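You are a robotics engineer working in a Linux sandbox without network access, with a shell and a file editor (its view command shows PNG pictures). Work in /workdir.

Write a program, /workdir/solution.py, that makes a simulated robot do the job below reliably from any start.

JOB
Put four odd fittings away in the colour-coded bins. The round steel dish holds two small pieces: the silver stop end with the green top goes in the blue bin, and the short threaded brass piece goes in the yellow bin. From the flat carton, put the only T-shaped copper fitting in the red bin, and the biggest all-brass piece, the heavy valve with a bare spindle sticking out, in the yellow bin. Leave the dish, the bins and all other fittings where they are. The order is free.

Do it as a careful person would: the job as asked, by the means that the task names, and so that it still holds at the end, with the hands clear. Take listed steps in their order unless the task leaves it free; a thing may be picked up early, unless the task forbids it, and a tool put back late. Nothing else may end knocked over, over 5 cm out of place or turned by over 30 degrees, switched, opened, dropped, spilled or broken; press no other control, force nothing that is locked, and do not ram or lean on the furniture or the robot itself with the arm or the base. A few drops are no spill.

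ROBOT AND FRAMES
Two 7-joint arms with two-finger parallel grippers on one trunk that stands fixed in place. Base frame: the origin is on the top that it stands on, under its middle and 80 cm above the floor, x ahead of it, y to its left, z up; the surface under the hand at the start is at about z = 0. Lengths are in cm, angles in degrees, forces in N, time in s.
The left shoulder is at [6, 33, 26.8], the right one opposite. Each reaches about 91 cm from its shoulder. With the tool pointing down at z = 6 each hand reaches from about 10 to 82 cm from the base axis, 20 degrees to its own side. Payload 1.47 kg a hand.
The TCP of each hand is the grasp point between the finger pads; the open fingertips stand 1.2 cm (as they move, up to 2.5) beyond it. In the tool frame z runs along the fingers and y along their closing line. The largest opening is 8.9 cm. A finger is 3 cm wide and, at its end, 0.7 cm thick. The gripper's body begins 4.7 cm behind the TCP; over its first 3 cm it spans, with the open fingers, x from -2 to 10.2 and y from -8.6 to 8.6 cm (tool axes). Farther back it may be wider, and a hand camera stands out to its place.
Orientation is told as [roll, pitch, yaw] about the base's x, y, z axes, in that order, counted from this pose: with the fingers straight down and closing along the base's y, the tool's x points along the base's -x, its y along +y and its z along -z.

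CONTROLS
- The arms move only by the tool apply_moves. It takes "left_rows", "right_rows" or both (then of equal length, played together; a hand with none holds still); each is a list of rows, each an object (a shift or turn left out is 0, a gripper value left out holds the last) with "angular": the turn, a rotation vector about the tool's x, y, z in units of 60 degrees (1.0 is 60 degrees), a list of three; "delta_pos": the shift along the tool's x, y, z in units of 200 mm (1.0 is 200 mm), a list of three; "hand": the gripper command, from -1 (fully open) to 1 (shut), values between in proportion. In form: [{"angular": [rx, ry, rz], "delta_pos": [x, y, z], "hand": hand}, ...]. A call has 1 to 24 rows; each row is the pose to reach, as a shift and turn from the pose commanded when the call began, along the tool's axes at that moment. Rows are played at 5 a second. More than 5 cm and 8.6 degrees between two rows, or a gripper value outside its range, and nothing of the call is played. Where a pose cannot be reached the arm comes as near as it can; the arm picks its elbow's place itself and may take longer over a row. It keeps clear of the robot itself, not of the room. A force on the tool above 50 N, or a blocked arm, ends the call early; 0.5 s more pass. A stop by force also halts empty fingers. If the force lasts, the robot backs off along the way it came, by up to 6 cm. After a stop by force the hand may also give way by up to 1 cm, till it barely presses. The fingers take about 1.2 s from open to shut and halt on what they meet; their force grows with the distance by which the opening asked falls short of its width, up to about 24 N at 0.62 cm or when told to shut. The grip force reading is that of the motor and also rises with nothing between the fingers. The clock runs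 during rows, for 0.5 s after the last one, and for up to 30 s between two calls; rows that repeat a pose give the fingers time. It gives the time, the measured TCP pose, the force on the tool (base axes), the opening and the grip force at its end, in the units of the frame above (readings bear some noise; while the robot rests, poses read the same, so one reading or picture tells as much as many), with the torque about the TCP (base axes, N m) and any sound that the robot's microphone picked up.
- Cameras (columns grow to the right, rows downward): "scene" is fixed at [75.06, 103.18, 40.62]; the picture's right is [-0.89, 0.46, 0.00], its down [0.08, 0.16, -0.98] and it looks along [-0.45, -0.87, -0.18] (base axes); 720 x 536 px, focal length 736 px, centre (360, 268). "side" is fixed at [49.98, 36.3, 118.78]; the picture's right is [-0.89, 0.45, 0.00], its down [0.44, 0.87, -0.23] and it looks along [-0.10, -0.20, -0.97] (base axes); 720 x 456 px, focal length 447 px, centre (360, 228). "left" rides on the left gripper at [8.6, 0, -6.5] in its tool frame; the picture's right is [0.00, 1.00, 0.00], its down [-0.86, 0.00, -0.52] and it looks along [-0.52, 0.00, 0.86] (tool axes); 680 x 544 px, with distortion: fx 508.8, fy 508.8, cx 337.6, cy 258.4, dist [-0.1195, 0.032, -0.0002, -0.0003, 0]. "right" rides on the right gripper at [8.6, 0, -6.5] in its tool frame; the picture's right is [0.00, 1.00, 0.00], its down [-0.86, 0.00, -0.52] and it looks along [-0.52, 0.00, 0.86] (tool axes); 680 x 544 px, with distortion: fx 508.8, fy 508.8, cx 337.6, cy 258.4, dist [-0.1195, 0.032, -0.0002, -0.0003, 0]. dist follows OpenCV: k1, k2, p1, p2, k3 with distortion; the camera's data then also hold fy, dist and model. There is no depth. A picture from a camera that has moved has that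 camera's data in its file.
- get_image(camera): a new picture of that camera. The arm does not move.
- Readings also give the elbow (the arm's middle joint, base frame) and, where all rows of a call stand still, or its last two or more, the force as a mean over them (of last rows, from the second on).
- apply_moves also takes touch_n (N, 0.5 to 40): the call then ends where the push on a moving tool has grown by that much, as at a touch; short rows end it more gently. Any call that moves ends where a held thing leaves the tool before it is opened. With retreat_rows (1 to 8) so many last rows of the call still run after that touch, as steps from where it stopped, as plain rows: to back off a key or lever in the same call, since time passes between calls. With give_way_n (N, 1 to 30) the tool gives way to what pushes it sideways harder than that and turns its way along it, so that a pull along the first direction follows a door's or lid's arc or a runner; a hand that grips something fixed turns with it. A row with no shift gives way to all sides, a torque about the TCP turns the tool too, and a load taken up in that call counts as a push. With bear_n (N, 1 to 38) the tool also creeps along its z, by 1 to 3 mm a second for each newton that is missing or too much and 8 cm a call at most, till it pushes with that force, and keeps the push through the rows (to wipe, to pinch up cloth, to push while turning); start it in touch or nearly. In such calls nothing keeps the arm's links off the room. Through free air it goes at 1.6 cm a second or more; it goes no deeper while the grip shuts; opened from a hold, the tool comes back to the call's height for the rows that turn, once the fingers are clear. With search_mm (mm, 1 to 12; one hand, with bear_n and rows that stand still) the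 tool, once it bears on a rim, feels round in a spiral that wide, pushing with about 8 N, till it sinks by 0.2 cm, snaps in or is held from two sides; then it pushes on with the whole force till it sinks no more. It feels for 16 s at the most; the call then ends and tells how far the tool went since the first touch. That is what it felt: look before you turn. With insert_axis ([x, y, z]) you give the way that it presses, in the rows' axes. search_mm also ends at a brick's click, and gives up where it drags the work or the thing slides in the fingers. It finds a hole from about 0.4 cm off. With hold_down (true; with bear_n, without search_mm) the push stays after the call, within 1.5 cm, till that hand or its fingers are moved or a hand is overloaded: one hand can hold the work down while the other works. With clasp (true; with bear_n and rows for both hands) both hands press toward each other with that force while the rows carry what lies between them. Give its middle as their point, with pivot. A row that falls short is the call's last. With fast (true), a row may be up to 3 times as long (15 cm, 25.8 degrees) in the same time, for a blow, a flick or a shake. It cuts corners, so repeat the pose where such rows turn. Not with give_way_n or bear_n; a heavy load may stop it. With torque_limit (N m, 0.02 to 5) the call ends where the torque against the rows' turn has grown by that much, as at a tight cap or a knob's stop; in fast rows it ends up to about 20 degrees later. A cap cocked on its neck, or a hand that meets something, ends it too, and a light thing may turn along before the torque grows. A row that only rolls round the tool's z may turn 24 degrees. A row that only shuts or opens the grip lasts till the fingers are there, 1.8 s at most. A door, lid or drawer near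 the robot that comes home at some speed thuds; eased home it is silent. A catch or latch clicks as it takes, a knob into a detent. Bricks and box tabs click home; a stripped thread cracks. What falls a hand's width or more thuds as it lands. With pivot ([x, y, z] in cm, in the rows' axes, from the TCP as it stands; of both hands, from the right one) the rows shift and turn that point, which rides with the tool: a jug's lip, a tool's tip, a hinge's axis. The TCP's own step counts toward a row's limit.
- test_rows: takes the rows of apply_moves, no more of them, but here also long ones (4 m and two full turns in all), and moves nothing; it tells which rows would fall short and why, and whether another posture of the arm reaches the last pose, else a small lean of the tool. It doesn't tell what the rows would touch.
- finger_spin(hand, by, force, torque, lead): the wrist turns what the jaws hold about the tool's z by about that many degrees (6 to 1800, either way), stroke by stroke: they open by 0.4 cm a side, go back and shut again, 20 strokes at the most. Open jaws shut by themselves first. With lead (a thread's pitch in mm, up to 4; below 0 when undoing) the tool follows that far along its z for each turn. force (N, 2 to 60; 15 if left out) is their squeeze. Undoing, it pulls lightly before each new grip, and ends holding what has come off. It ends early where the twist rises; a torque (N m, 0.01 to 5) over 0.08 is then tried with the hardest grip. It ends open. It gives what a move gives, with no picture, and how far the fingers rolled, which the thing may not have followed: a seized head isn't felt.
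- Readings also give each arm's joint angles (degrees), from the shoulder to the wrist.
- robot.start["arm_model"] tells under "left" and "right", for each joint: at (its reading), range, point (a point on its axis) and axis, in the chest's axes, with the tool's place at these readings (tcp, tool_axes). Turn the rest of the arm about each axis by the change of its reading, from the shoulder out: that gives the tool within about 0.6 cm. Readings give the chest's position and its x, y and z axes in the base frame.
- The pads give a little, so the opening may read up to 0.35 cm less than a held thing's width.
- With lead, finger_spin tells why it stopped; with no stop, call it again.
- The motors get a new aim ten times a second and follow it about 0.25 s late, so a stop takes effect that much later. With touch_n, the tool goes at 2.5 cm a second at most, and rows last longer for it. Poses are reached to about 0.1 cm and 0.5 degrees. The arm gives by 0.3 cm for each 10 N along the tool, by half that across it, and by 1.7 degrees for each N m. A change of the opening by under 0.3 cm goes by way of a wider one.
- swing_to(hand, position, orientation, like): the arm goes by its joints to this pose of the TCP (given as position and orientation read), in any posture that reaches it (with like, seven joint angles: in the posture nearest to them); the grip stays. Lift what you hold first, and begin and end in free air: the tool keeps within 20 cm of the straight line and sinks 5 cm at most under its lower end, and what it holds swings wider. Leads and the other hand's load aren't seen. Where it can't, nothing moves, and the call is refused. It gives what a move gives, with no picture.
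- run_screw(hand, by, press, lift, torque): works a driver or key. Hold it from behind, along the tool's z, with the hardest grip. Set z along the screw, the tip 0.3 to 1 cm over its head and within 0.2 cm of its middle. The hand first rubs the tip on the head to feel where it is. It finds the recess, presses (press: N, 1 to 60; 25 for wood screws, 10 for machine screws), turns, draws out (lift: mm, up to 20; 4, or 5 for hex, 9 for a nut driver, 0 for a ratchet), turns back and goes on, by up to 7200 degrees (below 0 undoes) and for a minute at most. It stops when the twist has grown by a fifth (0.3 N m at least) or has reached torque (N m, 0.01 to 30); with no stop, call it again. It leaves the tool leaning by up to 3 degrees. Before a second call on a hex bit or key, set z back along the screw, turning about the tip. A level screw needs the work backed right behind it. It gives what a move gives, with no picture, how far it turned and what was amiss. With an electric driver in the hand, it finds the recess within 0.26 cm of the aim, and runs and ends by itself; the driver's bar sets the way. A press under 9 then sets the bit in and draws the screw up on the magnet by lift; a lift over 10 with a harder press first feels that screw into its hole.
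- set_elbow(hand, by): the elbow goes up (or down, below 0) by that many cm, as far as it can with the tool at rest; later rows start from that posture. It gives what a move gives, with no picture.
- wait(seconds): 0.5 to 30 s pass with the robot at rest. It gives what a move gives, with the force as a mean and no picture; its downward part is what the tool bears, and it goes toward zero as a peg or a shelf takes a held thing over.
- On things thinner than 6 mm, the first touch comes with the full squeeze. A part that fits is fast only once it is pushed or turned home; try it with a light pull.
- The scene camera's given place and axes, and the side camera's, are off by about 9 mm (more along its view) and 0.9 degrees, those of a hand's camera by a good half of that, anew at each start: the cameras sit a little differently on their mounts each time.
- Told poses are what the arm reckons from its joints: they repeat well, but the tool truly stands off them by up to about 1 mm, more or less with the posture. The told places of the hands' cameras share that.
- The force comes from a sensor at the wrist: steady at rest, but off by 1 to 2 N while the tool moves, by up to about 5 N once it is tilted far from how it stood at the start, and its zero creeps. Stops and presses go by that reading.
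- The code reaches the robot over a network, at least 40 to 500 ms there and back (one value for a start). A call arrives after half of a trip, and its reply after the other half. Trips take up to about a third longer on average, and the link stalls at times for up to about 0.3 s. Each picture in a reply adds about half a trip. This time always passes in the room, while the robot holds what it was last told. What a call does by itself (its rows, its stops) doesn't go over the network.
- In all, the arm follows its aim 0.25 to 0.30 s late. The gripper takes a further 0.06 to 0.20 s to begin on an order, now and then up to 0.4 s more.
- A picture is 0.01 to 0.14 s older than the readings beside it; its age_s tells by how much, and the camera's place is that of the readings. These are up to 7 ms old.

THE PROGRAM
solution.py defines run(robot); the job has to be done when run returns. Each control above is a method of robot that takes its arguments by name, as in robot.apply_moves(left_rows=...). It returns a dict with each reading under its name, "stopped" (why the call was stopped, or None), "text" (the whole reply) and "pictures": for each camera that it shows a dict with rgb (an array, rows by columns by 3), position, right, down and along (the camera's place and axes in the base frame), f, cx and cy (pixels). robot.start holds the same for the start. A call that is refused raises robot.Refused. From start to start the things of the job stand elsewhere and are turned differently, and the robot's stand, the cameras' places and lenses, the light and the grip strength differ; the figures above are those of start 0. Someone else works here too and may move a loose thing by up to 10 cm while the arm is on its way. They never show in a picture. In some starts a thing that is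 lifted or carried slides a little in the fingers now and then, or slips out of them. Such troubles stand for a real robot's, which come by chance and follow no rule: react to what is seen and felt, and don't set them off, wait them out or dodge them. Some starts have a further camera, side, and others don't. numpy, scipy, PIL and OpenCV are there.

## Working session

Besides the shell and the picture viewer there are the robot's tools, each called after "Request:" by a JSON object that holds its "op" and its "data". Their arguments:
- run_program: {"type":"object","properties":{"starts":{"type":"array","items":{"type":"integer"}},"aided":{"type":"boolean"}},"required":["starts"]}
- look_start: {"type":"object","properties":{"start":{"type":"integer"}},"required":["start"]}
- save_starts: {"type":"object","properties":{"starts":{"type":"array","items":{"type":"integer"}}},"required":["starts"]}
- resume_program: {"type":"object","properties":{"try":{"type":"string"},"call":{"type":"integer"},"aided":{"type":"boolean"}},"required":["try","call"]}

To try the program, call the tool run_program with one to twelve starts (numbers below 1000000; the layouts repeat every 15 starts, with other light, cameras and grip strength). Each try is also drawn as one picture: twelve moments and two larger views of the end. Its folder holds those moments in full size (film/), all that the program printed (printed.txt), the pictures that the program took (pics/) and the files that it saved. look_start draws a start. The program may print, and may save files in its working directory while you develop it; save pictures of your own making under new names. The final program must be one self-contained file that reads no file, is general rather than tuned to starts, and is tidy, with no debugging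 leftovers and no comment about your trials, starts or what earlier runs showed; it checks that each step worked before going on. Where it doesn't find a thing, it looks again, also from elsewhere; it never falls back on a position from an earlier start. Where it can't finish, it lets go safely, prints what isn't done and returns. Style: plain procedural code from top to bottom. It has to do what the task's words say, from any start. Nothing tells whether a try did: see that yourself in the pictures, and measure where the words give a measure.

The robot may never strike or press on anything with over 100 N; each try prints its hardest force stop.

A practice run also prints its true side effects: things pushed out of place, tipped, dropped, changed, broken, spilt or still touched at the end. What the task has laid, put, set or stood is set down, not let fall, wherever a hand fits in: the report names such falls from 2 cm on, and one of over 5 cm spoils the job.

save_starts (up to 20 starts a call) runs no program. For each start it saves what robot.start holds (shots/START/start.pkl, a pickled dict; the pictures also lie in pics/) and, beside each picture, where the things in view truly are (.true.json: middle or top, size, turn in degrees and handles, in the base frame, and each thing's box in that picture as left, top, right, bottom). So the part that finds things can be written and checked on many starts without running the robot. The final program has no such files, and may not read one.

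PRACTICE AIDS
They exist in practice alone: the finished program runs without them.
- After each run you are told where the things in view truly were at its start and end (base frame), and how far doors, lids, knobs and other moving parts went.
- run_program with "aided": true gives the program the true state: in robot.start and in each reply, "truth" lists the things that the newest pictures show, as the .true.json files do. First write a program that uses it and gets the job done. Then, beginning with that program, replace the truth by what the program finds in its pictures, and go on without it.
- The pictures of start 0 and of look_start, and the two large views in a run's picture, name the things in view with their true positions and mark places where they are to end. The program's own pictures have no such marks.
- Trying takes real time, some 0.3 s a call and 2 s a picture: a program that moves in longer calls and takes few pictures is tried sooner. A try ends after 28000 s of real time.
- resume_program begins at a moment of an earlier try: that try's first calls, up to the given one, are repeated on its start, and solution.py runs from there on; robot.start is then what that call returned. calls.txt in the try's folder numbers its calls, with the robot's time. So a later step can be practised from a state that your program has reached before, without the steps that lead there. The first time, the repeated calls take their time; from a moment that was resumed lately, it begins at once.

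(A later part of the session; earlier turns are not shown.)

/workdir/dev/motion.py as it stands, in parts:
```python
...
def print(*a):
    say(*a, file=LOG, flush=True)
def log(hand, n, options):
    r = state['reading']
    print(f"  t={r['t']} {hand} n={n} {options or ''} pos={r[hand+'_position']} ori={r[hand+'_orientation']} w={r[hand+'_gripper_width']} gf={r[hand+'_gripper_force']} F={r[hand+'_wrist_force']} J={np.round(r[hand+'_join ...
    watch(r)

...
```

Request:
{"op": "run_program", "data": {"starts": [15,17,18,19,20,21,22,24,25,26,27,29], "aided": true}}

```text
start 15: the program ran to its end; ended at 203 s after 149 calls; force stops 0; side effects: none; picture: runs/008_start15/film.png
truly, at the start (base frame, cm): press stop end middle [9.5, 16.8, 3.1], turned -90.0 degrees; parts bin middle [39.3, 54.6, 6.3], turned -84.0 degrees; brass nipple middle [9.5, 11.5, 2.5], turned -90.0 degrees; parts bin middle [35.0, 34.5, 6.3], turned -90.0 degrees; copper tee middle [59.6, -14.6, 6.3], turned 84.0 degrees; parts bin middle [35.0, 18.0, 6.3], turned -90.0 degrees; gate valve middle [51.1, -3.0, 6.5], turned 96.0 degrees; pump plunger middle [55.5, 40.0, 15.7], slid to -0.0 (shut 0.0, open 4.0); test clamp middle [56.0, 23.0, 22.5], slid to 0.01 (shut 0.0, open 4.3); large compression nut middle [48.7, -4.9, 6.7], turned 96.0 degrees; union nut middle [53.7, -4.3, 7.2], turned to -2.5 degrees (shut 0.0, open 360.0); large press adaptor middle [44.5, -4.8, 6.3], turned 4.0 degrees; medium compression nut middle [44.7, -7.2, 6.3], turned 4.0 degrees; valve spindle middle [50.6, 1.2, 5.4], turned to 0.0 degrees (shut 0.0, open 1440.0); side nut middle [54.9, 0.3, 6.0], turned to -0.0 degrees (shut 0.0, open 360.0); green-collared reducing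 tee middle [37.2, -3.4, 5.7], turned 99.0 degrees
truly, at the end (base frame, cm): press stop end middle [35.7, 50.2, 2.1], turned 141.0 degrees; parts bin middle [39.3, 54.6, 6.3], turned -84.0 degrees; brass nipple middle [32.0, 38.8, 1.5], turned 0.0 degrees; parts bin middle [35.0, 34.5, 6.3], turned -90.0 degrees; copper tee middle [34.4, 19.0, 2.2], turned 0.0 degrees; parts bin middle [35.0, 18.0, 6.3], turned -90.0 degrees; gate valve middle [36.3, 32.6, 2.4], turned 88.0 degrees; test clamp middle [56.0, 23.0, 22.5], slid to 0.01 (shut 0.0, open 4.3); short copper coupler middle [36.5, 15.5, 2.3], turned -90.0 degrees; large compression nut middle [33.7, 31.0, 2.5], turned 88.0 degrees; union nut middle [38.8, 30.9, 3.0], turned to -13.1 degrees (shut 0.0, open 360.0); short copper coupler middle [43.5, 21.0, 2.3], turned -90.0 degrees; valve spindle middle [36.4, 36.8, 1.4], turned to 0.0 degrees (shut 0.0, open 1440.0); pump plunger middle [55.5, 40.0, 15.7], slid to -0.0 (shut 0.0, open 4.0); bleed tap middle [55.0, 33.0, 5.0], turned to 0.0 degrees (shut 0.0, open 90.0); gauge needle middle [60.7, 31.7, 11.4], turned to -0.0 degrees (shut 0.0, open 275.0)
truly, parts that move: pump plunger slides from 0 (shut) to 40 (open) mm: -0 at the start, -0 to -0 on the way, -0 at the end; test clamp slides from 0 (shut) to 43 (open) mm: 0.1 at the start, 0.1 to 0.1 on the way, 0.1 at the end; union nut turns from 0 (shut) to 360 (open) degrees: -2.5 at the start, -13.1 to -2.5 on the way, -13.1 at the end; valve spindle turns from 0 (shut) to 1440 (open) degrees: 0 at the start, 0 to 0 on the way, 0 at the end; side nut turns from 0 (shut) to 360 (open) degrees: -0 at the start, -0 to -0 on the way, 0 at the end; bleed tap turns from 0 (shut) to 90 (open) degrees: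 0 at the start, 0 to 0 on the way, 0 at the end; gauge needle turns from 0 (shut) to 275 (open) degrees: -0 at the start, -0 to -0 on the way, -0 at the end

start 17: the program ran to its end; ended at 269 s after 149 calls; force stops 0; side effects: none; picture: runs/008_start17/film.png
truly, at the start (base frame, cm): press stop end middle [9.5, 16.8, 3.1], turned -90.0 degrees; parts bin middle [48.4, 52.9, 6.3], turned -96.0 degrees; brass nipple middle [9.5, 11.5, 2.5], turned -90.0 degrees; parts bin middle [35.0, 34.5, 6.3], turned -90.0 degrees; copper tee middle [59.6, -14.6, 6.3], turned 84.0 degrees; parts bin middle [35.0, 18.0, 6.3], turned -90.0 degrees; gate valve middle [51.1, -3.0, 6.5], turned 96.0 degrees; large compression nut middle [48.7, -4.9, 6.7], turned 96.0 degrees; union nut middle [53.7, -4.3, 7.2], turned to -2.5 degrees (shut 0.0, open 360.0); large press adaptor middle [44.5, -4.8, 6.3], turned 4.0 degrees; medium compression nut middle [44.7, -7.2, 6.3], turned 4.0 degrees; test clamp middle [56.0, 23.0, 22.5], slid to 0.01 (shut 0.0, open 4.3); pump plunger middle [55.5, 40.0, 15.7], slid to -0.0 (shut 0.0, open 4.0); valve spindle middle [50.6, 1.2, 5.4], turned to 0.0 degrees (shut 0.0, open 1440.0); copper elbow middle [51.3, -10.3, 6.0], turned -104.0 degrees; side nut middle [54.9, 0.3, 6.0], turned to -0.0 degrees (shut 0.0, open 360.0)
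truly, at the end (base frame, cm): press stop end middle [44.1, 49.6, 2.1], turned 129.0 degrees; parts bin middle [48.4, 52.9, 6.3], turned -96.0 degrees; brass nipple middle [32.0, 38.9, 1.5], turned -1.0 degrees; parts bin middle [35.0, 34.5, 6.3], turned -90.0 degrees; copper tee middle [34.4, 19.0, 2.2], turned 0.0 degrees; parts bin middle [35.0, 18.0, 6.3], turned -90.0 degrees; gate valve middle [36.3, 32.5, 2.4], turned 88.0 degrees; test clamp middle [56.0, 23.0, 22.5], slid to 0.01 (shut 0.0, open 4.3); short copper coupler middle [36.5, 15.5, 2.3], turned -90.0 degrees; large compression nut middle [33.7, 30.9, 2.5], turned 88.0 degrees; union nut middle [38.7, 30.9, 3.0], turned to -13.1 degrees (shut 0.0, open 360.0); short copper coupler middle [43.5, 21.0, 2.3], turned -90.0 degrees; valve spindle middle [36.3, 36.7, 1.4], turned to 0.0 degrees (shut 0.0, open 1440.0); pump plunger middle [55.5, 40.0, 15.7], slid to -0.0 (shut 0.0, open 4.0); bleed tap middle [55.0, 33.0, 5.0], turned to 0.0 degrees (shut 0.0, open 90.0); green-collared reducing tee middle [37.2, -3.4, 5.7], turned 99.0 degrees
truly, parts that move: union nut turns from 0 (shut) to 360 (open) degrees: -2.5 at the start, -13.1 to -2.5 on the way, -13.1 at the end; test clamp slides from 0 (shut) to 43 (open) mm: 0.1 at the start, 0.1 to 0.1 on the way, 0.1 at the end; pump plunger slides from 0 (shut) to 40 (open) mm: -0 at the start, -0 to -0 on the way, -0 at the end; valve spindle turns from 0 (shut) to 1440 (open) degrees: 0 at the start, 0 to 0 on the way, 0 at the end; side nut turns from 0 (shut) to 360 (open) degrees: -0 at the start, -0 to -0 on the way, 0 at the end; bleed tap turns from 0 (shut) to 90 (open) degrees: 0 at the start, 0 to 0 on the way, 0 at the end; gauge needle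 turns from 0 (shut) to 275 (open) degrees: -0 at the start, -0 to -0 on the way, -0 at the end

start 18: the program ran to its end; ended at 79 s after 134 calls; force stops 0; side effects: none; picture: runs/008_start18/film.png
truly, at the start (base frame, cm): press stop end middle [9.5, 16.8, 3.1], turned -90.0 degrees; parts bin middle [57.5, 55.8, 6.3], turned -104.0 degrees; brass nipple middle [9.5, 11.5, 2.5], turned -90.0 degrees; parts bin middle [35.0, 34.5, 6.3], turned -90.0 degrees; copper tee middle [59.6, -14.6, 6.3], turned 84.0 degrees; parts bin middle [35.0, 18.0, 6.3], turned -90.0 degrees; gate valve middle [51.1, -3.0, 6.5], turned 96.0 degrees; test clamp middle [56.0, 23.0, 22.5], slid to 0.01 (shut 0.0, open 4.3); pump plunger middle [55.5, 40.0, 15.7], slid to -0.0 (shut 0.0, open 4.0); large press adaptor middle [44.5, -4.8, 6.3], turned 4.0 degrees; green-collared reducing tee middle [37.2, -3.4, 5.7], turned 99.0 degrees; medium compression nut middle [44.7, -7.2, 6.3], turned 4.0 degrees; large compression nut middle [48.7, -4.9, 6.7], turned 96.0 degrees; union nut middle [53.7, -4.3, 7.2], turned to -2.5 degrees (shut 0.0, open 360.0); valve spindle middle [50.6, 1.2, 5.4], turned to 0.0 degrees (shut 0.0, open 1440.0); green-collared press tee middle [29.8, -9.0, 5.7], turned 94.0 degrees
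truly, at the end (base frame, cm): press stop end middle [9.5, 16.8, 3.1], turned -90.0 degrees; parts bin middle [57.5, 55.8, 6.3], turned -104.0 degrees; brass nipple middle [9.5, 11.5, 2.5], turned -90.0 degrees; parts bin middle [35.0, 34.5, 6.3], turned -90.0 degrees; copper tee middle [39.6, 3.3, 6.4], turned -94.0 degrees; parts bin middle [35.0, 18.0, 6.3], turned -90.0 degrees; gate valve middle [51.1, -3.0, 6.5], turned 96.0 degrees; test clamp middle [56.0, 23.0, 22.5], slid to 0.01 (shut 0.0, open 4.3); pump plunger middle [55.5, 40.0, 15.7], slid to -0.0 (shut 0.0, open 4.0); green-collared reducing tee middle [37.2, -3.4, 5.7], turned 99.0 degrees; large press adaptor middle [44.5, -4.8, 6.3], turned 4.0 degrees; large compression nut middle [48.7, -4.9, 6.7], turned 96.0 degrees; medium compression nut middle [44.7, -7.2, 6.3], turned 4.0 degrees; valve spindle middle [50.6, 1.2, 5.4], turned to 0.0 degrees (shut 0.0, open 1440.0); union nut middle [53.7, -4.3, 7.2], turned to -2.5 degrees (shut 0.0, open 360.0); side nut middle [54.9, 0.3, 6.0], turned to -0.0 degrees (shut 0.0, open 360.0)
truly, parts that move: test clamp slides from 0 (shut) to 43 (open) mm: 0.1 at the start, 0.1 to 0.1 on the way, 0.1 at the end; pump plunger slides from 0 (shut) to 40 (open) mm: -0 at the start, -0 to -0 on the way, -0 at the end; union nut turns from 0 (shut) to 360 (open) degrees: -2.5 at the start, -2.5 to -2.5 on the way, -2.5 at the end; valve spindle turns from 0 (shut) to 1440 (open) degrees: 0 at the start, 0 to 0 on the way, 0 at the end; side nut turns from 0 (shut) to 360 (open) degrees: 0 at the start, 0 to 0 on the way, -0 at the end
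brass nipple no grasp
press stop end no grasp
gate valve no grasp

start 19: the program ran to its end; ended at 212 s after 151 calls; force stops 0; side effects: none; picture: runs/008_start19/film.png
truly, at the start (base frame, cm): press stop end middle [4.5, 16.8, 3.1], turned -90.0 degrees; parts bin middle [40.6, 55.6, 6.3], turned 84.0 degrees; brass nipple middle [4.5, 11.5, 2.5], turned -90.0 degrees; parts bin middle [30.0, 34.5, 6.3], turned -90.0 degrees; copper tee middle [54.6, -14.6, 6.3], turned 84.0 degrees; parts bin middle [30.0, 18.0, 6.3], turned -90.0 degrees; gate valve middle [46.1, -3.0, 6.5], turned 96.0 degrees; test clamp middle [51.0, 23.0, 22.5], slid to 0.01 (shut 0.0, open 4.3); pump plunger middle [50.5, 40.0, 15.7], slid to -0.0 (shut 0.0, open 4.0); large compression nut middle [43.7, -4.9, 6.7], turned 96.0 degrees; large press adaptor middle [39.5, -4.8, 6.3], turned 4.0 degrees; union nut middle [48.7, -4.3, 7.2], turned to -2.5 degrees (shut 0.0, open 360.0); medium compression nut middle [39.7, -7.2, 6.3], turned 4.0 degrees; valve spindle middle [45.6, 1.2, 5.4], turned to 0.0 degrees (shut 0.0, open 1440.0); green-collared reducing tee middle [32.2, -3.4, 5.7], turned 99.0 degrees; side nut middle [49.9, 0.3, 6.0], turned to -0.0 degrees (shut 0.0, open 360.0)
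truly, at the end (base frame, cm): press stop end middle [45.1, 59.3, 2.1], turned -51.0 degrees; parts bin middle [40.6, 55.6, 6.3], turned 84.0 degrees; brass nipple middle [27.0, 38.8, 1.5], turned 0.0 degrees; parts bin middle [30.0, 34.5, 6.3], turned -90.0 degrees; copper tee middle [29.4, 19.0, 2.2], turned 0.0 degrees; parts bin middle [30.0, 18.0, 6.3], turned -90.0 degrees; gate valve middle [31.4, 32.6, 2.4], turned 89.0 degrees; test clamp middle [51.0, 23.0, 22.5], slid to 0.01 (shut 0.0, open 4.3); short copper coupler middle [31.5, 15.5, 2.3], turned -90.0 degrees; large compression nut middle [28.8, 31.0, 2.5], turned 89.0 degrees; union nut middle [33.8, 31.0, 3.0], turned to -13.1 degrees (shut 0.0, open 360.0); short copper coupler middle [38.5, 21.0, 2.3], turned -90.0 degrees; pump plunger middle [50.5, 40.0, 15.7], slid to -0.0 (shut 0.0, open 4.0); valve spindle middle [31.4, 36.9, 1.4], turned to 0.0 degrees (shut 0.0, open 1440.0); bleed tap middle [50.0, 33.0, 5.0], turned to 0.0 degrees (shut 0.0, open 90.0); green-collared reducing tee middle [32.2, -3.4, 5.7], turned 99.0 degrees
truly, parts that move: test clamp slides from 0 (shut) to 43 (open) mm: 0.1 at the start, 0.1 to 0.1 on the way, 0.1 at the end; pump plunger slides from 0 (shut) to 40 (open) mm: -0 at the start, -0 to -0 on the way, -0 at the end; union nut turns from 0 (shut) to 360 (open) degrees: -2.5 at the start, -13.1 to -2.5 on the way, -13.1 at the end; valve spindle turns from 0 (shut) to 1440 (open) degrees: 0 at the start, 0 to 0 on the way, 0 at the end; side nut turns from 0 (shut) to 360 (open) degrees: -0 at the start, -0 to -0 on the way, 0 at the end; bleed tap turns from 0 (shut) to 90 (open) degrees: 0 at the start, 0 to 0 on the way, 0 at the end

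start 20: the program ran to its end; ended at 241 s after 151 calls; force stops 0; side effects: none; picture: runs/008_start20/film.png
truly, at the start (base frame, cm): press stop end middle [9.5, 16.8, 3.1], turned -90.0 degrees; parts bin middle [45.5, 53.8, 6.3], turned 81.0 degrees; brass nipple middle [9.5, 11.5, 2.5], turned -90.0 degrees; parts bin middle [35.0, 34.5, 6.3], turned -90.0 degrees; copper tee middle [59.6, -14.6, 6.3], turned 84.0 degrees; parts bin middle [35.0, 18.0, 6.3], turned -90.0 degrees; gate valve middle [51.1, -3.0, 6.5], turned 96.0 degrees; test clamp middle [56.0, 23.0, 22.5], slid to 0.01 (shut 0.0, open 4.3); large compression nut middle [48.7, -4.9, 6.7], turned 96.0 degrees; union nut middle [53.7, -4.3, 7.2], turned to -2.5 degrees (shut 0.0, open 360.0); large press adaptor middle [44.5, -4.8, 6.3], turned 4.0 degrees; valve spindle middle [50.6, 1.2, 5.4], turned to 0.0 degrees (shut 0.0, open 1440.0); medium compression nut middle [44.7, -7.2, 6.3], turned 4.0 degrees; side nut middle [54.9, 0.3, 6.0], turned to -0.0 degrees (shut 0.0, open 360.0); green-collared reducing tee middle [37.2, -3.4, 5.7], turned 99.0 degrees; compression elbow middle [56.8, 0.2, 5.7], turned -158.0 degrees
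truly, at the end (base frame, cm): press stop end middle [50.0, 56.9, 2.1], turned -55.0 degrees; parts bin middle [45.5, 53.8, 6.3], turned 81.0 degrees; brass nipple middle [32.0, 38.7, 1.5], turned 0.0 degrees; parts bin middle [35.0, 34.5, 6.3], turned -90.0 degrees; copper tee middle [34.3, 18.9, 2.2], turned 0.0 degrees; parts bin middle [35.0, 18.0, 6.3], turned -90.0 degrees; gate valve middle [36.2, 32.8, 2.4], turned 89.0 degrees; test clamp middle [56.0, 23.0, 22.5], slid to 0.01 (shut 0.0, open 4.3); short copper coupler middle [36.5, 15.5, 2.3], turned -90.0 degrees; large compression nut middle [33.6, 31.1, 2.6], turned 89.0 degrees; union nut middle [38.6, 31.2, 3.1], turned to -3.0 degrees (shut 0.0, open 360.0); short copper coupler middle [43.5, 21.0, 2.3], turned -90.0 degrees; valve spindle middle [36.2, 37.0, 1.3], turned to 0.0 degrees (shut 0.0, open 1440.0); pump plunger middle [55.5, 40.0, 15.7], slid to -0.0 (shut 0.0, open 4.0); bleed tap middle [55.0, 33.0, 5.0], turned to 0.0 degrees (shut 0.0, open 90.0); green-collared reducing tee middle [37.2, -3.4, 5.7], turned 99.0 degrees
truly, parts that move: test clamp slides from 0 (shut) to 43 (open) mm: 0.1 at the start, 0.1 to 0.1 on the way, 0.1 at the end; union nut turns from 0 (shut) to 360 (open) degrees: -2.5 at the start, -3.1 to -2.4 on the way, -3 at the end; valve spindle turns from 0 (shut) to 1440 (open) degrees: 0 at the start, 0 to 0 on the way, 0 at the end; side nut turns from 0 (shut) to 360 (open) degrees: -0 at the start, -0 to -0 on the way, 0 at the end; pump plunger slides from 0 (shut) to 40 (open) mm: -0 at the start, -0 to -0 on the way, -0 at the end; bleed tap turns from 0 (shut) to 90 (open) degrees: 0 at the start, 0 to 0 on the way, 0 at the end

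start 21: the program ran to its end; ended at 241 s after 150 calls; force stops 0; side effects: none; picture: runs/008_start21/film.png
truly, at the start (base frame, cm): press stop end middle [9.5, 16.8, 3.1], turned -90.0 degrees; parts bin middle [38.6, 53.9, 6.3], turned 92.0 degrees; brass nipple middle [9.5, 11.5, 2.5], turned -90.0 degrees; parts bin middle [35.0, 34.5, 6.3], turned -90.0 degrees; copper tee middle [59.6, -14.6, 6.3], turned 84.0 degrees; parts bin middle [35.0, 18.0, 6.3], turned -90.0 degrees; gate valve middle [51.1, -3.0, 6.5], turned 96.0 degrees; pump plunger middle [55.5, 40.0, 15.7], slid to -0.0 (shut 0.0, open 4.0); test clamp middle [56.0, 23.0, 22.5], slid to 0.01 (shut 0.0, open 4.3); green-collared reducing tee middle [37.2, -3.4, 5.7], turned 99.0 degrees; large press adaptor middle [44.5, -4.8, 6.3], turned 4.0 degrees; large compression nut middle [48.7, -4.9, 6.7], turned 96.0 degrees; medium compression nut middle [44.7, -7.2, 6.3], turned 4.0 degrees; valve spindle middle [50.6, 1.2, 5.4], turned to 0.0 degrees (shut 0.0, open 1440.0); union nut middle [53.7, -4.2, 7.2], turned to -2.5 degrees (shut 0.0, open 360.0); side nut middle [54.9, 0.3, 6.0], turned to -0.0 degrees (shut 0.0, open 360.0)
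truly, at the end (base frame, cm): press stop end middle [42.5, 58.1, 2.1], turned -43.0 degrees; parts bin middle [38.6, 53.9, 6.3], turned 92.0 degrees; brass nipple middle [32.0, 38.7, 1.5], turned 0.0 degrees; parts bin middle [35.0, 34.5, 6.3], turned -90.0 degrees; copper tee middle [34.4, 19.0, 2.2], turned 0.0 degrees; parts bin middle [35.0, 18.0, 6.3], turned -90.0 degrees; gate valve middle [36.3, 32.8, 2.4], turned 90.0 degrees; test clamp middle [56.0, 23.0, 22.5], slid to 0.01 (shut 0.0, open 4.3); short copper coupler middle [36.5, 15.5, 2.3], turned -90.0 degrees; large compression nut middle [33.7, 31.1, 2.6], turned 90.0 degrees; union nut middle [38.8, 31.3, 3.1], turned to -3.4 degrees (shut 0.0, open 360.0); short copper coupler middle [43.5, 21.0, 2.3], turned -90.0 degrees; valve spindle middle [36.2, 37.0, 1.3], turned to 0.0 degrees (shut 0.0, open 1440.0); pump plunger middle [55.5, 40.0, 15.7], slid to -0.0 (shut 0.0, open 4.0); bleed tap middle [55.0, 33.0, 5.0], turned to 0.0 degrees (shut 0.0, open 90.0); green-collared reducing tee middle [37.2, -3.4, 5.7], turned 99.0 degrees
truly, parts that move: pump plunger slides from 0 (shut) to 40 (open) mm: -0 at the start, -0 to -0 on the way, -0 at the end; test clamp slides from 0 (shut) to 43 (open) mm: 0.1 at the start, 0.1 to 0.1 on the way, 0.1 at the end; valve spindle turns from 0 (shut) to 1440 (open) degrees: 0 at the start, 0 to 0 on the way, 0 at the end; union nut turns from 0 (shut) to 360 (open) degrees: -2.5 at the start, -3.5 to -2.5 on the way, -3.4 at the end; side nut turns from 0 (shut) to 360 (open) degrees: -0 at the start, -0 to -0 on the way, 0 at the end; bleed tap turns from 0 (shut) to 90 (open) degrees: 0 at the start, 0 to 0 on the way, 0 at the end

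start 22: the program ran to its end; ended at 222 s after 149 calls; force stops 0; side effects: none; picture: runs/008_start22/film.png
truly, at the start (base frame, cm): press stop end middle [9.5, 16.8, 3.1], turned -90.0 degrees; parts bin middle [44.2, 54.7, 6.3], turned -95.0 degrees; brass nipple middle [9.5, 11.5, 2.5], turned -90.0 degrees; parts bin middle [35.0, 34.5, 6.3], turned -90.0 degrees; copper tee middle [59.6, -14.6, 6.3], turned 84.0 degrees; parts bin middle [35.0, 18.0, 6.3], turned -90.0 degrees; gate valve middle [51.1, -3.0, 6.5], turned 96.0 degrees; pump plunger middle [55.5, 40.0, 15.7], slid to -0.0 (shut 0.0, open 4.0); test clamp middle [56.0, 23.0, 22.5], slid to 0.01 (shut 0.0, open 4.3); gauge needle middle [60.7, 31.7, 11.4], turned to -0.0 degrees (shut 0.0, open 275.0); bleed tap middle [55.0, 33.0, 5.0], turned to 0.0 degrees (shut 0.0, open 90.0); green-collared reducing tee middle [37.2, -3.4, 5.7], turned 99.0 degrees; small green press elbow middle [44.1, 55.6, 1.6], turned -95.0 degrees; green-collared press tee middle [29.8, -9.0, 5.7], turned 94.0 degrees; large press adaptor middle [44.5, -4.8, 6.3], turned 4.0 degrees; small green press elbow middle [51.2, 55.5, 1.6], turned -95.0 degrees
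truly, at the end (base frame, cm): press stop end middle [39.9, 51.1, 2.1], turned 130.0 degrees; parts bin middle [44.2, 54.7, 6.3], turned -95.0 degrees; brass nipple middle [31.9, 38.9, 1.5], turned 0.0 degrees; parts bin middle [35.0, 34.5, 6.3], turned -90.0 degrees; copper tee middle [34.4, 19.0, 2.2], turned 0.0 degrees; parts bin middle [35.0, 18.0, 6.3], turned -90.0 degrees; gate valve middle [36.3, 32.6, 2.4], turned 87.0 degrees; test clamp middle [56.0, 23.0, 22.5], slid to 0.01 (shut 0.0, open 4.3); short copper coupler middle [36.5, 15.5, 2.3], turned -90.0 degrees; large compression nut middle [33.7, 31.0, 2.5], turned 87.0 degrees; union nut middle [38.7, 30.9, 3.0], turned to -13.1 degrees (shut 0.0, open 360.0); short copper coupler middle [43.5, 21.0, 2.3], turned -90.0 degrees; valve spindle middle [36.4, 36.8, 1.4], turned to 0.0 degrees (shut 0.0, open 1440.0); pump plunger middle [55.5, 40.0, 15.7], slid to -0.0 (shut 0.0, open 4.0); bleed tap middle [55.0, 33.0, 5.0], turned to 0.0 degrees (shut 0.0, open 90.0); green-collared reducing tee middle [37.2, -3.4, 5.7], turned 99.0 degrees
truly, parts that move: pump plunger slides from 0 (shut) to 40 (open) mm: -0 at the start, -0 to -0 on the way, -0 at the end; test clamp slides from 0 (shut) to 43 (open) mm: 0.1 at the start, 0.1 to 0.1 on the way, 0.1 at the end; gauge needle turns from 0 (shut) to 275 (open) degrees: -0 at the start, -0 to -0 on the way, -0 at the end; bleed tap turns from 0 (shut) to 90 (open) degrees: 0 at the start, 0 to 0 on the way, 0 at the end; union nut turns from 0 (shut) to 360 (open) degrees: -2.5 at the start, -13.1 to -2.5 on the way, -13.1 at the end; side nut turns from 0 (shut) to 360 (open) degrees: -0 at the start, -0 to -0 on the way, 0 at the end; valve spindle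 turns from 0 (shut) to 1440 (open) degrees: 0 at the start, 0 to 0 on the way, 0 at the end

start 24: the program ran to its end; ended at 271 s after 151 calls; force stops 0; side effects: none; picture: runs/008_start24/film.png
truly, at the start (base frame, cm): press stop end middle [4.5, 16.8, 3.1], turned -90.0 degrees; parts bin middle [37.3, 56.3, 6.3], turned 79.0 degrees; brass nipple middle [4.5, 11.5, 2.5], turned -90.0 degrees; parts bin middle [30.0, 34.5, 6.3], turned -90.0 degrees; copper tee middle [54.6, -14.6, 6.3], turned 84.0 degrees; parts bin middle [30.0, 18.0, 6.3], turned -90.0 degrees; gate valve middle [46.1, -3.0, 6.5], turned 96.0 degrees; test clamp middle [51.0, 23.0, 22.5], slid to 0.01 (shut 0.0, open 4.3); pump plunger middle [50.5, 40.0, 15.7], slid to -0.0 (shut 0.0, open 4.0); union nut middle [48.7, -4.3, 7.2], turned to -2.5 degrees (shut 0.0, open 360.0); side nut middle [49.9, 0.3, 6.0], turned to -0.0 degrees (shut 0.0, open 360.0); large compression nut middle [43.7, -4.9, 6.7], turned 96.0 degrees; valve spindle middle [45.6, 1.2, 5.4], turned to 0.0 degrees (shut 0.0, open 1440.0); compression elbow middle [51.8, 0.2, 5.7], turned -158.0 degrees; small compression nut middle [53.3, -1.0, 5.9], turned -158.0 degrees; large press adaptor middle [39.5, -4.8, 6.3], turned 4.0 degrees
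truly, at the end (base frame, cm): press stop end middle [42.0, 59.5, 2.1], turned -56.0 degrees; parts bin middle [37.3, 56.3, 6.3], turned 79.0 degrees; brass nipple middle [27.0, 38.9, 1.5], turned 0.0 degrees; parts bin middle [30.0, 34.5, 6.3], turned -90.0 degrees; copper tee middle [29.4, 19.0, 2.2], turned 0.0 degrees; parts bin middle [30.0, 18.0, 6.3], turned -90.0 degrees; gate valve middle [31.3, 32.5, 2.4], turned 87.0 degrees; test clamp middle [51.0, 23.0, 22.5], slid to 0.01 (shut 0.0, open 4.3); short copper coupler middle [31.5, 15.5, 2.3], turned -90.0 degrees; large compression nut middle [28.6, 31.0, 2.5], turned 87.0 degrees; union nut middle [33.7, 30.8, 3.0], turned to -13.1 degrees (shut 0.0, open 360.0); short copper coupler middle [38.5, 21.0, 2.3], turned -90.0 degrees; pump plunger middle [50.5, 40.0, 15.7], slid to -0.0 (shut 0.0, open 4.0); valve spindle middle [31.4, 36.7, 1.4], turned to 0.0 degrees (shut 0.0, open 1440.0); bleed tap middle [50.0, 33.0, 5.0], turned to 0.0 degrees (shut 0.0, open 90.0); green-collared reducing tee middle [32.2, -3.4, 5.7], turned 99.0 degrees
truly, parts that move: test clamp slides from 0 (shut) to 43 (open) mm: 0.1 at the start, 0.1 to 0.1 on the way, 0.1 at the end; pump plunger slides from 0 (shut) to 40 (open) mm: -0 at the start, -0 to -0 on the way, -0 at the end; union nut turns from 0 (shut) to 360 (open) degrees: -2.5 at the start, -13.1 to -2.5 on the way, -13.1 at the end; side nut turns from 0 (shut) to 360 (open) degrees: -0 at the start, -0 to -0 on the way, 0 at the end; valve spindle turns from 0 (shut) to 1440 (open) degrees: 0 at the start, 0 to 0 on the way, 0 at the end; bleed tap turns from 0 (shut) to 90 (open) degrees: 0 at the start, 0 to 0 on the way, 0 at the end

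start 25: the program ran to its end; ended at 249 s after 150 calls; force stops 0; side effects: none; picture: runs/008_start25/film.png
truly, at the start (base frame, cm): press stop end middle [9.5, 16.8, 3.1], turned -90.0 degrees; parts bin middle [38.4, 57.2, 6.3], turned 93.0 degrees; brass nipple middle [9.5, 11.5, 2.5], turned -90.0 degrees; parts bin middle [35.0, 34.5, 6.3], turned -90.0 degrees; copper tee middle [59.6, -14.6, 6.3], turned 84.0 degrees; parts bin middle [35.0, 18.0, 6.3], turned -90.0 degrees; gate valve middle [51.1, -3.0, 6.5], turned 96.0 degrees; test clamp middle [56.0, 23.0, 22.5], slid to 0.01 (shut 0.0, open 4.3); pump plunger middle [55.5, 40.0, 15.7], slid to -0.0 (shut 0.0, open 4.0); gauge needle middle [60.7, 31.7, 11.4], turned to -0.0 degrees (shut 0.0, open 275.0); green-collared reducing tee middle [37.2, -3.4, 5.7], turned 99.0 degrees; bleed tap middle [55.0, 33.0, 5.0], turned to 0.0 degrees (shut 0.0, open 90.0); green-collared press tee middle [29.8, -9.0, 5.7], turned 94.0 degrees; large press adaptor middle [44.5, -4.8, 6.3], turned 4.0 degrees; medium compression nut middle [44.7, -7.2, 6.3], turned 4.0 degrees; large compression nut middle [48.7, -4.9, 6.7], turned 96.0 degrees
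truly, at the end (base frame, cm): press stop end middle [42.2, 61.4, 2.1], turned -51.0 degrees; parts bin middle [38.4, 57.2, 6.3], turned 93.0 degrees; brass nipple middle [32.0, 38.9, 1.5], turned 0.0 degrees; parts bin middle [35.0, 34.5, 6.3], turned -90.0 degrees; copper tee middle [34.4, 19.0, 2.2], turned 0.0 degrees; parts bin middle [35.0, 18.0, 6.3], turned -90.0 degrees; gate valve middle [36.3, 32.4, 2.4], turned 88.0 degrees; test clamp middle [56.0, 23.0, 22.5], slid to 0.01 (shut 0.0, open 4.3); short copper coupler middle [36.5, 15.5, 2.3], turned -90.0 degrees; large compression nut middle [33.7, 30.8, 2.5], turned 88.0 degrees; union nut middle [38.7, 30.8, 3.0], turned to -13.1 degrees (shut 0.0, open 360.0); short copper coupler middle [43.5, 21.0, 2.3], turned -90.0 degrees; valve spindle middle [36.3, 36.6, 1.4], turned to 0.0 degrees (shut 0.0, open 1440.0); pump plunger middle [55.5, 40.0, 15.7], slid to -0.0 (shut 0.0, open 4.0); bleed tap middle [55.0, 33.0, 5.0], turned to 0.0 degrees (shut 0.0, open 90.0); green-collared reducing tee middle [37.2, -3.4, 5.7], turned 99.0 degrees
truly, parts that move: test clamp slides from 0 (shut) to 43 (open) mm: 0.1 at the start, 0.1 to 0.1 on the way, 0.1 at the end; pump plunger slides from 0 (shut) to 40 (open) mm: -0 at the start, -0 to -0 on the way, -0 at the end; gauge needle turns from 0 (shut) to 275 (open) degrees: -0 at the start, -0 to -0 on the way, -0 at the end; bleed tap turns from 0 (shut) to 90 (open) degrees: 0 at the start, 0 to 0 on the way, 0 at the end; union nut turns from 0 (shut) to 360 (open) degrees: -2.5 at the start, -13.1 to -2.5 on the way, -13.1 at the end; side nut turns from 0 (shut) to 360 (open) degrees: -0 at the start, -0 to -0 on the way, 0 at the end; valve spindle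 turns from 0 (shut) to 1440 (open) degrees: 0 at the start, 0 to 0 on the way, 0 at the end

start 26: the program ran to its end; ended at 259 s after 149 calls; force stops 0; side effects: none; picture: runs/008_start26/film.png
truly, at the start (base frame, cm): press stop end middle [9.5, 16.8, 3.1], turned -90.0 degrees; parts bin middle [43.6, 54.6, 6.3], turned -103.0 degrees; brass nipple middle [9.5, 11.5, 2.5], turned -90.0 degrees; parts bin middle [35.0, 34.5, 6.3], turned -90.0 degrees; copper tee middle [59.6, -14.6, 6.3], turned 84.0 degrees; parts bin middle [35.0, 18.0, 6.3], turned -90.0 degrees; gate valve middle [51.1, -3.0, 6.5], turned 96.0 degrees; pump plunger middle [55.5, 40.0, 15.7], slid to -0.0 (shut 0.0, open 4.0); test clamp middle [56.0, 23.0, 22.5], slid to 0.01 (shut 0.0, open 4.3); green-collared reducing tee middle [37.2, -3.4, 5.7], turned 99.0 degrees; green-collared press tee middle [29.8, -9.0, 5.7], turned 94.0 degrees; large press adaptor middle [44.5, -4.8, 6.3], turned 4.0 degrees; medium compression nut middle [44.7, -7.2, 6.3], turned 4.0 degrees; large compression nut middle [48.7, -4.9, 6.7], turned 96.0 degrees; gauge needle middle [60.7, 31.7, 11.4], turned to -0.0 degrees (shut 0.0, open 275.0); valve spindle middle [50.6, 1.2, 5.4], turned to 0.0 degrees (shut 0.0, open 1440.0)
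truly, at the end (base frame, cm): press stop end middle [38.8, 51.6, 2.1], turned 122.0 degrees; parts bin middle [43.6, 54.6, 6.3], turned -103.0 degrees; brass nipple middle [32.0, 38.9, 1.5], turned 0.0 degrees; parts bin middle [35.0, 34.5, 6.3], turned -90.0 degrees; copper tee middle [34.3, 18.9, 2.2], turned 0.0 degrees; parts bin middle [35.0, 18.0, 6.3], turned -90.0 degrees; gate valve middle [36.2, 32.7, 2.4], turned 88.0 degrees; test clamp middle [56.0, 23.0, 22.5], slid to 0.01 (shut 0.0, open 4.3); short copper coupler middle [36.5, 15.5, 2.3], turned -90.0 degrees; large compression nut middle [33.6, 31.1, 2.5], turned 88.0 degrees; union nut middle [38.7, 31.0, 3.0], turned to -13.0 degrees (shut 0.0, open 360.0); short copper coupler middle [43.5, 21.0, 2.3], turned -90.0 degrees; valve spindle middle [36.3, 36.9, 1.4], turned to 0.0 degrees (shut 0.0, open 1440.0); pump plunger middle [55.5, 40.0, 15.7], slid to -0.0 (shut 0.0, open 4.0); bleed tap middle [55.0, 33.0, 5.0], turned to 0.0 degrees (shut 0.0, open 90.0); green-collared reducing tee middle [37.2, -3.4, 5.7], turned 99.0 degrees
truly, parts that move: pump plunger slides from 0 (shut) to 40 (open) mm: -0 at the start, -0 to -0 on the way, -0 at the end; test clamp slides from 0 (shut) to 43 (open) mm: 0.1 at the start, 0.1 to 0.1 on the way, 0.1 at the end; gauge needle turns from 0 (shut) to 275 (open) degrees: -0 at the start, -0 to -0 on the way, -0 at the end; valve spindle turns from 0 (shut) to 1440 (open) degrees: 0 at the start, 0 to 0 on the way, 0 at the end; bleed tap turns from 0 (shut) to 90 (open) degrees: 0 at the start, 0 to 0 on the way, 0 at the end; union nut turns from 0 (shut) to 360 (open) degrees: -2.5 at the start, -13 to -2.5 on the way, -13 at the end; side nut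 turns from 0 (shut) to 360 (open) degrees: -0 at the start, -0 to -0 on the way, 0 at the end

start 27: the program ran to its end; ended at 254 s after 149 calls; force stops 0; side effects: none; picture: runs/008_start27/film.png
truly, at the start (base frame, cm): press stop end middle [4.5, 16.8, 3.1], turned -90.0 degrees; parts bin middle [22.4, 51.4, 6.3], turned -89.0 degrees; brass nipple middle [4.5, 11.5, 2.5], turned -90.0 degrees; parts bin middle [30.0, 34.5, 6.3], turned -90.0 degrees; copper tee middle [54.6, -14.6, 6.3], turned 84.0 degrees; parts bin middle [30.0, 18.0, 6.3], turned -90.0 degrees; gate valve middle [46.1, -3.0, 6.5], turned 96.0 degrees; test clamp middle [51.0, 23.0, 22.5], slid to 0.01 (shut 0.0, open 4.3); pump plunger middle [50.5, 40.0, 15.7], slid to -0.0 (shut 0.0, open 4.0); union nut middle [48.7, -4.2, 7.2], turned to -2.5 degrees (shut 0.0, open 360.0); side nut middle [49.9, 0.3, 6.0], turned to -0.0 degrees (shut 0.0, open 360.0); large compression nut middle [43.7, -4.9, 6.7], turned 96.0 degrees; valve spindle middle [45.6, 1.2, 5.4], turned to 0.0 degrees (shut 0.0, open 1440.0); compression elbow middle [51.8, 0.2, 5.7], turned -158.0 degrees; small compression nut middle [53.3, -0.9, 5.9], turned -158.0 degrees; large press adaptor middle [39.5, -4.8, 6.3], turned 4.0 degrees
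truly, at the end (base frame, cm): press stop end middle [18.4, 47.4, 2.1], turned 148.0 degrees; parts bin middle [22.4, 51.4, 6.3], turned -89.0 degrees; brass nipple middle [27.1, 38.9, 1.5], turned 0.0 degrees; parts bin middle [30.0, 34.5, 6.3], turned -90.0 degrees; copper tee middle [29.4, 19.2, 2.2], turned -2.0 degrees; parts bin middle [30.0, 18.0, 6.3], turned -90.0 degrees; gate valve middle [31.3, 32.5, 2.4], turned 87.0 degrees; test clamp middle [51.0, 23.0, 22.5], slid to 0.01 (shut 0.0, open 4.3); short copper coupler middle [31.5, 15.5, 2.3], turned -90.0 degrees; large compression nut middle [28.7, 31.0, 2.5], turned 87.0 degrees; union nut middle [33.7, 30.8, 3.0], turned to -13.0 degrees (shut 0.0, open 360.0); short copper coupler middle [38.5, 21.0, 2.3], turned -90.0 degrees; pump plunger middle [50.5, 40.0, 15.7], slid to -0.0 (shut 0.0, open 4.0); valve spindle middle [31.5, 36.8, 1.4], turned to 0.0 degrees (shut 0.0, open 1440.0); bleed tap middle [50.0, 33.0, 5.0], turned to 0.0 degrees (shut 0.0, open 90.0); green-collared reducing tee middle [32.2, -3.4, 5.7], turned 99.0 degrees
truly, parts that move: test clamp slides from 0 (shut) to 43 (open) mm: 0.1 at the start, 0.1 to 0.1 on the way, 0.1 at the end; pump plunger slides from 0 (shut) to 40 (open) mm: -0 at the start, -0 to -0 on the way, -0 at the end; union nut turns from 0 (shut) to 360 (open) degrees: -2.5 at the start, -13 to -2.5 on the way, -13 at the end; side nut turns from 0 (shut) to 360 (open) degrees: -0 at the start, -0 to -0 on the way, 0 at the end; valve spindle turns from 0 (shut) to 1440 (open) degrees: 0 at the start, 0 to 0 on the way, 0 at the end; bleed tap turns from 0 (shut) to 90 (open) degrees: 0 at the start, 0 to 0 on the way, 0 at the end

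start 29: the program ran to its end; ended at 214 s after 151 calls; force stops 0; side effects: none; picture: runs/008_start29/film.png
truly, at the start (base frame, cm): press stop end middle [9.5, 16.8, 3.1], turned -90.0 degrees; parts bin middle [41.7, 51.7, 6.3], turned 94.0 degrees; brass nipple middle [9.5, 11.5, 2.5], turned -90.0 degrees; parts bin middle [35.0, 34.5, 6.3], turned -90.0 degrees; copper tee middle [59.6, -14.6, 6.3], turned 84.0 degrees; parts bin middle [35.0, 18.0, 6.3], turned -90.0 degrees; gate valve middle [51.1, -3.0, 6.5], turned 96.0 degrees; test clamp middle [56.0, 23.0, 22.5], slid to 0.01 (shut 0.0, open 4.3); large press adaptor middle [44.5, -4.8, 6.3], turned 4.0 degrees; green-collared reducing tee middle [37.2, -3.4, 5.7], turned 99.0 degrees; medium compression nut middle [44.7, -7.2, 6.3], turned 4.0 degrees; large compression nut middle [48.7, -4.9, 6.7], turned 96.0 degrees; union nut middle [53.7, -4.3, 7.2], turned to -2.5 degrees (shut 0.0, open 360.0); valve spindle middle [50.6, 1.2, 5.4], turned to 0.0 degrees (shut 0.0, open 1440.0); green-collared press tee middle [29.8, -9.0, 5.7], turned 94.0 degrees; copper elbow middle [51.3, -10.3, 6.0], turned -104.0 degrees
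truly, at the end (base frame, cm): press stop end middle [45.5, 55.6, 2.1], turned -41.0 degrees; parts bin middle [41.7, 51.7, 6.3], turned 94.0 degrees; brass nipple middle [32.1, 38.7, 1.5], turned 0.0 degrees; parts bin middle [35.0, 34.5, 6.3], turned -90.0 degrees; copper tee middle [34.3, 19.0, 2.2], turned 0.0 degrees; parts bin middle [35.0, 18.0, 6.3], turned -90.0 degrees; gate valve middle [36.2, 32.8, 2.4], turned 89.0 degrees; test clamp middle [56.0, 23.0, 22.5], slid to 0.01 (shut 0.0, open 4.3); short copper coupler middle [36.5, 15.5, 2.3], turned -90.0 degrees; large compression nut middle [33.6, 31.1, 2.6], turned 89.0 degrees; union nut middle [38.6, 31.2, 3.1], turned to -2.9 degrees (shut 0.0, open 360.0); short copper coupler middle [43.5, 21.0, 2.3], turned -90.0 degrees; valve spindle middle [36.1, 37.0, 1.3], turned to 0.0 degrees (shut 0.0, open 1440.0); pump plunger middle [55.5, 40.0, 15.7], slid to -0.0 (shut 0.0, open 4.0); bleed tap middle [55.0, 33.0, 5.0], turned to 0.0 degrees (shut 0.0, open 90.0); green-collared reducing tee middle [37.2, -3.4, 5.7], turned 99.0 degrees
truly, parts that move: test clamp slides from 0 (shut) to 43 (open) mm: 0.1 at the start, 0.1 to 0.1 on the way, 0.1 at the end; union nut turns from 0 (shut) to 360 (open) degrees: -2.5 at the start, -2.9 to -2.2 on the way, -2.9 at the end; valve spindle turns from 0 (shut) to 1440 (open) degrees: 0 at the start, 0 to 0 on the way, 0 at the end; pump plunger slides from 0 (shut) to 40 (open) mm: -0 at the start, -0 to -0 on the way, -0 at the end; bleed tap turns from 0 (shut) to 90 (open) degrees: 0 at the start, 0 to 0 on the way, 0 at the end; side nut turns from 0 (shut) to 360 (open) degrees: -0 at the start, -0 to -0 on the way, 0 at the end
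```

```bash
cd /workdir; sed -e 's/ F=\[[^]]*\]//' runs/008_start18/log.txt | cut -c1-290 | head -20; echo ...;  sed -e 's/ F=\[[^]]*\]//' runs/008_start18/log.txt | awk '/===== copper/,0' | cut -c1-260 | sed -n 9,22p; cat > dev/slips.py <<'EOF'
import sys,re,glob,numpy as np
for f in sorted(glob.glob(sys.argv[1]+'/log.txt')):
    name=None;pos=None;w=0;gf=0;prev=None;out=[]
    for l in open(f):
        if l.startswith('====='): name=l[6:].strip();prev=None
        m=re.search(r't=([\d.]+) .*pos=(\[.*?\]) ori=(\[.*?\]) w=([\d.]+) gf=([\d.]+)',l)
        if m: t=float(m[1]);pos=np.array(eval(m[2]));ori=eval(m[3]);w=float(m[4]);gf=float(m[5])
        m=re.search(r'truth (.*?) (\(.*)',l)
        if m:
            c,yaw,tilt=eval(m[2])
            if m[1]==name and gf>15:
                d=np.linalg.norm(np.array(c)-pos); dz=c[2]-pos[2]
                if prev and (abs(d-prev[0])>0.25 or abs(tilt-prev[1])>3 or abs(dz-prev[2])>.25): out.append(f'{name} slid t={t} d {prev[0]:.1f}->{d:.1f} dz {prev[2]:.1f}->{dz:.1f} tilt {prev[1]}->{tilt} w={w}')
                prev=(d,tilt,dz)
            elif m[1]!=name: out.append(f't={t} {m[1]} {m[2]}')
        if 'unreach' in l or 'out of reach' in l or 'limit' in l: out.append('R')
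    print(f,out if len(out)<12 else out[:12])
EOF
python3 dev/slips.py 'runs/008*'
```

```text
  t=2.2 right n=7  pos=[42.44, -13.56, 39.11] ori=[0.1, 19.8, -30.0] w=8.87 gf=0.1 J=[26, -1, -8, 91, 15, 103, -129] 
  t=3.7 right n=4  pos=[39.9, -9.13, 39.14] ori=[-0.1, 20.3, -30.0] w=8.87 gf=0.0 J=[29, -2, -4, 93, 17, 101, -123] 
  t=5.2 right n=4  pos=[37.45, -13.55, 39.13] ori=[0.2, 19.8, -30.0] w=8.87 gf=0.1 J=[28, -11, -6, 101, 15, 101, -127] 
  t=8.9 left n=15  pos=[38.01, 58.9, 40.04] ori=[-0.1, 20.2, -90.3] w=8.87 gf=0.1 J=[-91, -34, 44, 114, 10, 76, 39] 
  t=10.4 left n=4  pos=[40.46, 63.34, 40.13] ori=[0.2, 19.8, -89.9] w=8.87 gf=0.0 J=[-97, -23, 51, 107, 5, 73, 43] 
  t=11.9 left n=4  pos=[35.46, 63.23, 40.02] ori=[0.2, 19.9, -89.9] w=8.87 gf=0.1 J=[-94, -31, 41, 115, 9, 73, 35] 
  t=15.0 left n=12  pos=[30.18, 23.87, 40.01] ori=[-0.2, 20.2, -90.0] w=8.87 gf=0.2 J=[-66, -74, 40, 116, 27, 114, 58] 
  t=16.4 left n=4  pos=[32.46, 28.35, 40.07] ori=[-0.3, 20.0, -90.0] w=8.87 gf=0.0 J=[-69, -70, 40, 118, 25, 108, 54] 
  t=17.9 left n=4  pos=[27.49, 28.3, 39.98] ori=[0.3, 19.8, -89.9] w=8.87 gf=0.1 J=[-66, -77, 34, 123, 23, 112, 50] 
===== brass nipple
  t=19.0 left n=2  pos=[27.53, 28.3, 39.99] ori=[0.2, 19.8, -89.9] w=8.87 gf=0.1 J=[-66, -77, 34, 123, 23, 112, 50] 
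  t=23.6 left n=16  pos=[10.54, 11.52, 35.29] ori=[-0.1, 19.9, -155.7] w=8.87 gf=0.1 J=[-104, -106, -16, 116, 14, 165, -62]  left hand out of reach, approached as far as the arm can: row 11 (row 11: the arm would meet the robot's body; short by 2.6 cm and 5.0 degrees)
  t=24.5 left n=7  pos=[10.55, 11.52, 35.19] ori=[-0.1, 19.9, -155.6] w=8.87 gf=0.1 J=[-104, -106, -16, 116, 14, 165, -62]  left hand out of reach, approached as far as the arm can: row 1 (row 1: the arm would meet the robot's body; short by 1.0 cm and 0.0 degrees)
  t=25.4 left n=7  pos=[10.55, 11.53, 35.2] ori=[-0.1, 19.9, -155.6] w=8.87 gf=0.0 J=[-104, -106, -16, 116, 14, 165, -62]  left hand out of reach, approached as far as the arm can: row 1 (row 1: the arm would meet the robot's body; short by 1.2 cm and 0.0 degrees)
   unreachable [   9.    11.5    4.6 -180.    20. ] left hand would fall short: row 2, 3, 4, 5 (row 2: the arm would meet the robot's body; short by 17.3 cm and 24.0 degrees; another posture of the arm reaches the last pose)
   unreachable [  9.5  11.    4.5 -90.   20. ] left hand would fall short: row 2, 3, 4, 5, 6 (row 2: the arm would meet the robot's body; short by 5.1 cm and 20.0 degrees; another posture of the arm reaches the last pose)
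   unreachable [   9.5   12.     4.5 -270.    20. ] left hand would fall short: row 2, 3, 4, 5, 6, 7 (row 2: the arm would meet the robot's body; short by 6.0 cm and 40.0 degrees; another posture of the arm reaches the last pose)
   unreachable [  10.    11.5    4.6 -360.    20. ] left hand would fall short: row 2, 3, 4, 5, 6, 7, 8, 9 (row 2: the arm would meet the robot's body; short by 3.4 cm and 40.0 degrees; another posture of the arm reaches the last pose)
   unreachable [   9.2   11.5    4.4 -180.    10. ] left hand would fall short: row 2, 3, 4, 5 (row 2: the arm would meet the robot's body; short by 17.3 cm and 27.0 degrees; another posture of the arm reaches the last pose)
   unreachable [  9.5  11.2   4.4 -90.   10. ] left hand would fall short: row 2, 3, 4, 5, 6 (row 2: the arm would meet the robot's body; short by 5.1 cm and 20.0 degrees; another posture of the arm reaches the last pose)
...
  t=56.0 right n=8 {'touch_n': 5} pos=[56.17, -15.61, 7.76] ori=[0.2, 20.1, -5.7] w=5.21 gf=0.0 J=[16, 36, 0, 90, 8, 72, -162] 
  t=57.6 right n=2  pos=[56.17, -15.59, 7.78] ori=[0.2, 20.0, -5.7] w=3.76 gf=24.2 J=[16, 36, 0, 90, 8, 72, -162] 
  t=59.4 right n=6  pos=[56.24, -15.69, 12.76] ori=[0.2, 20.1, -5.7] w=3.76 gf=24.6 J=[16, 32, 0, 87, 7, 79, -161] 
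      truth copper tee ([59.7, -14.6, 11.3], 84.0, 90)
  t=61.0 right n=5  pos=[56.12, -15.61, 19.94] ori=[-0.2, 20.1, -6.3] w=3.76 gf=24.6 J=[15, 29, 1, 81, 7, 89, -159] 
      truth copper tee ([59.6, -14.6, 18.5], 84.0, 90)
options [(np.float64(0.21), [-90.0, 20.0], [-2.0, 4.25]), (np.float64(0.2), [-90.0, 23.0], [-5.0, 3.25]), (np.float64(0.36), [-270.0, 23.0], [-4.0, -4.0]), (np.float64(0.34), [-270.0, 20.0], [-4.0, -4.25])]
   unreachable [ 33.   22.2   3.7 -90.   20. ] right hand would fall short: row 3, 4, 5, 6 (row 3: the arm would meet the other arm; short by 13.4 cm and 25.0 degrees; no clear posture reaches the last pose from here; it does with the tool turned 
   unreachable [ 30.   21.2   4.1 -90.   23. ] right hand would fall short: row 3, 4, 5, 6 (row 3: the arm would meet the other arm; short by 14.0 cm and 26.0 degrees; no clear posture reaches the last pose from here; it does with the tool turned 
   unreachable [  31.    14.     4.1 -270.    23. ] right hand would fall short: row 6, 7, 8, 9, 10, 11 (row 6: the arm would meet the other arm; short by 1.7 cm and 93.0 degrees; no clear posture reaches the last pose from here)
   unreachable [  31.    13.8    3.7 -270.    20. ] right hand would fall short: row 6, 7, 8, 9, 10, 11 (row 6: the arm would meet the other arm; short by 1.6 cm and 89.0 degrees; no clear posture reaches the last pose from here; it does with the tool 
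  t=66.2 right n=20  pos=[43.61, -0.91, 19.96] ori=[0.1, 20.3, -137.9] w=3.76 gf=25.0 J=[30, -5, 10, 135, 3, 30, -4] 
      truth copper tee ([42.0, -4.1, 18.5], -48.0, 90)
  t=68.6 right n=20  pos=[38.74, 4.72, 20.01] ori=[0.4, 20.1, 171.2] w=3.76 gf=25.4 J=[32, 2, 24, 123, -26, 50, 80]  right hand out of reach, approached as far as the arm can: row 9 (row 9: the arm would meet the other arm; short by 1.2 cm and 8.0 degrees)
runs/008_start15/log.txt ['R']
runs/008_start17/log.txt ['R']
runs/008_start18/log.txt ['R', 'R', 'R', 'R', 'R', 'R', 'R', 'R', 'R', 'R', 'R', 'R']
runs/008_start19/log.txt []
runs/008_start20/log.txt ['R']
runs/008_start21/log.txt ['R']
runs/008_start22/log.txt ['R']
runs/008_start24/log.txt []
runs/008_start25/log.txt ['R']
runs/008_start26/log.txt ['R']
runs/008_start27/log.txt ['copper tee slid t=226.0 d 3.8->3.9 dz -1.5->-1.8 tilt 90->94 w=3.76', 'copper tee slid t=231.5 d 3.9->4.1 dz -1.8->-2.3 tilt 94->101 w=3.71']
runs/008_start29/log.txt ['R']
```

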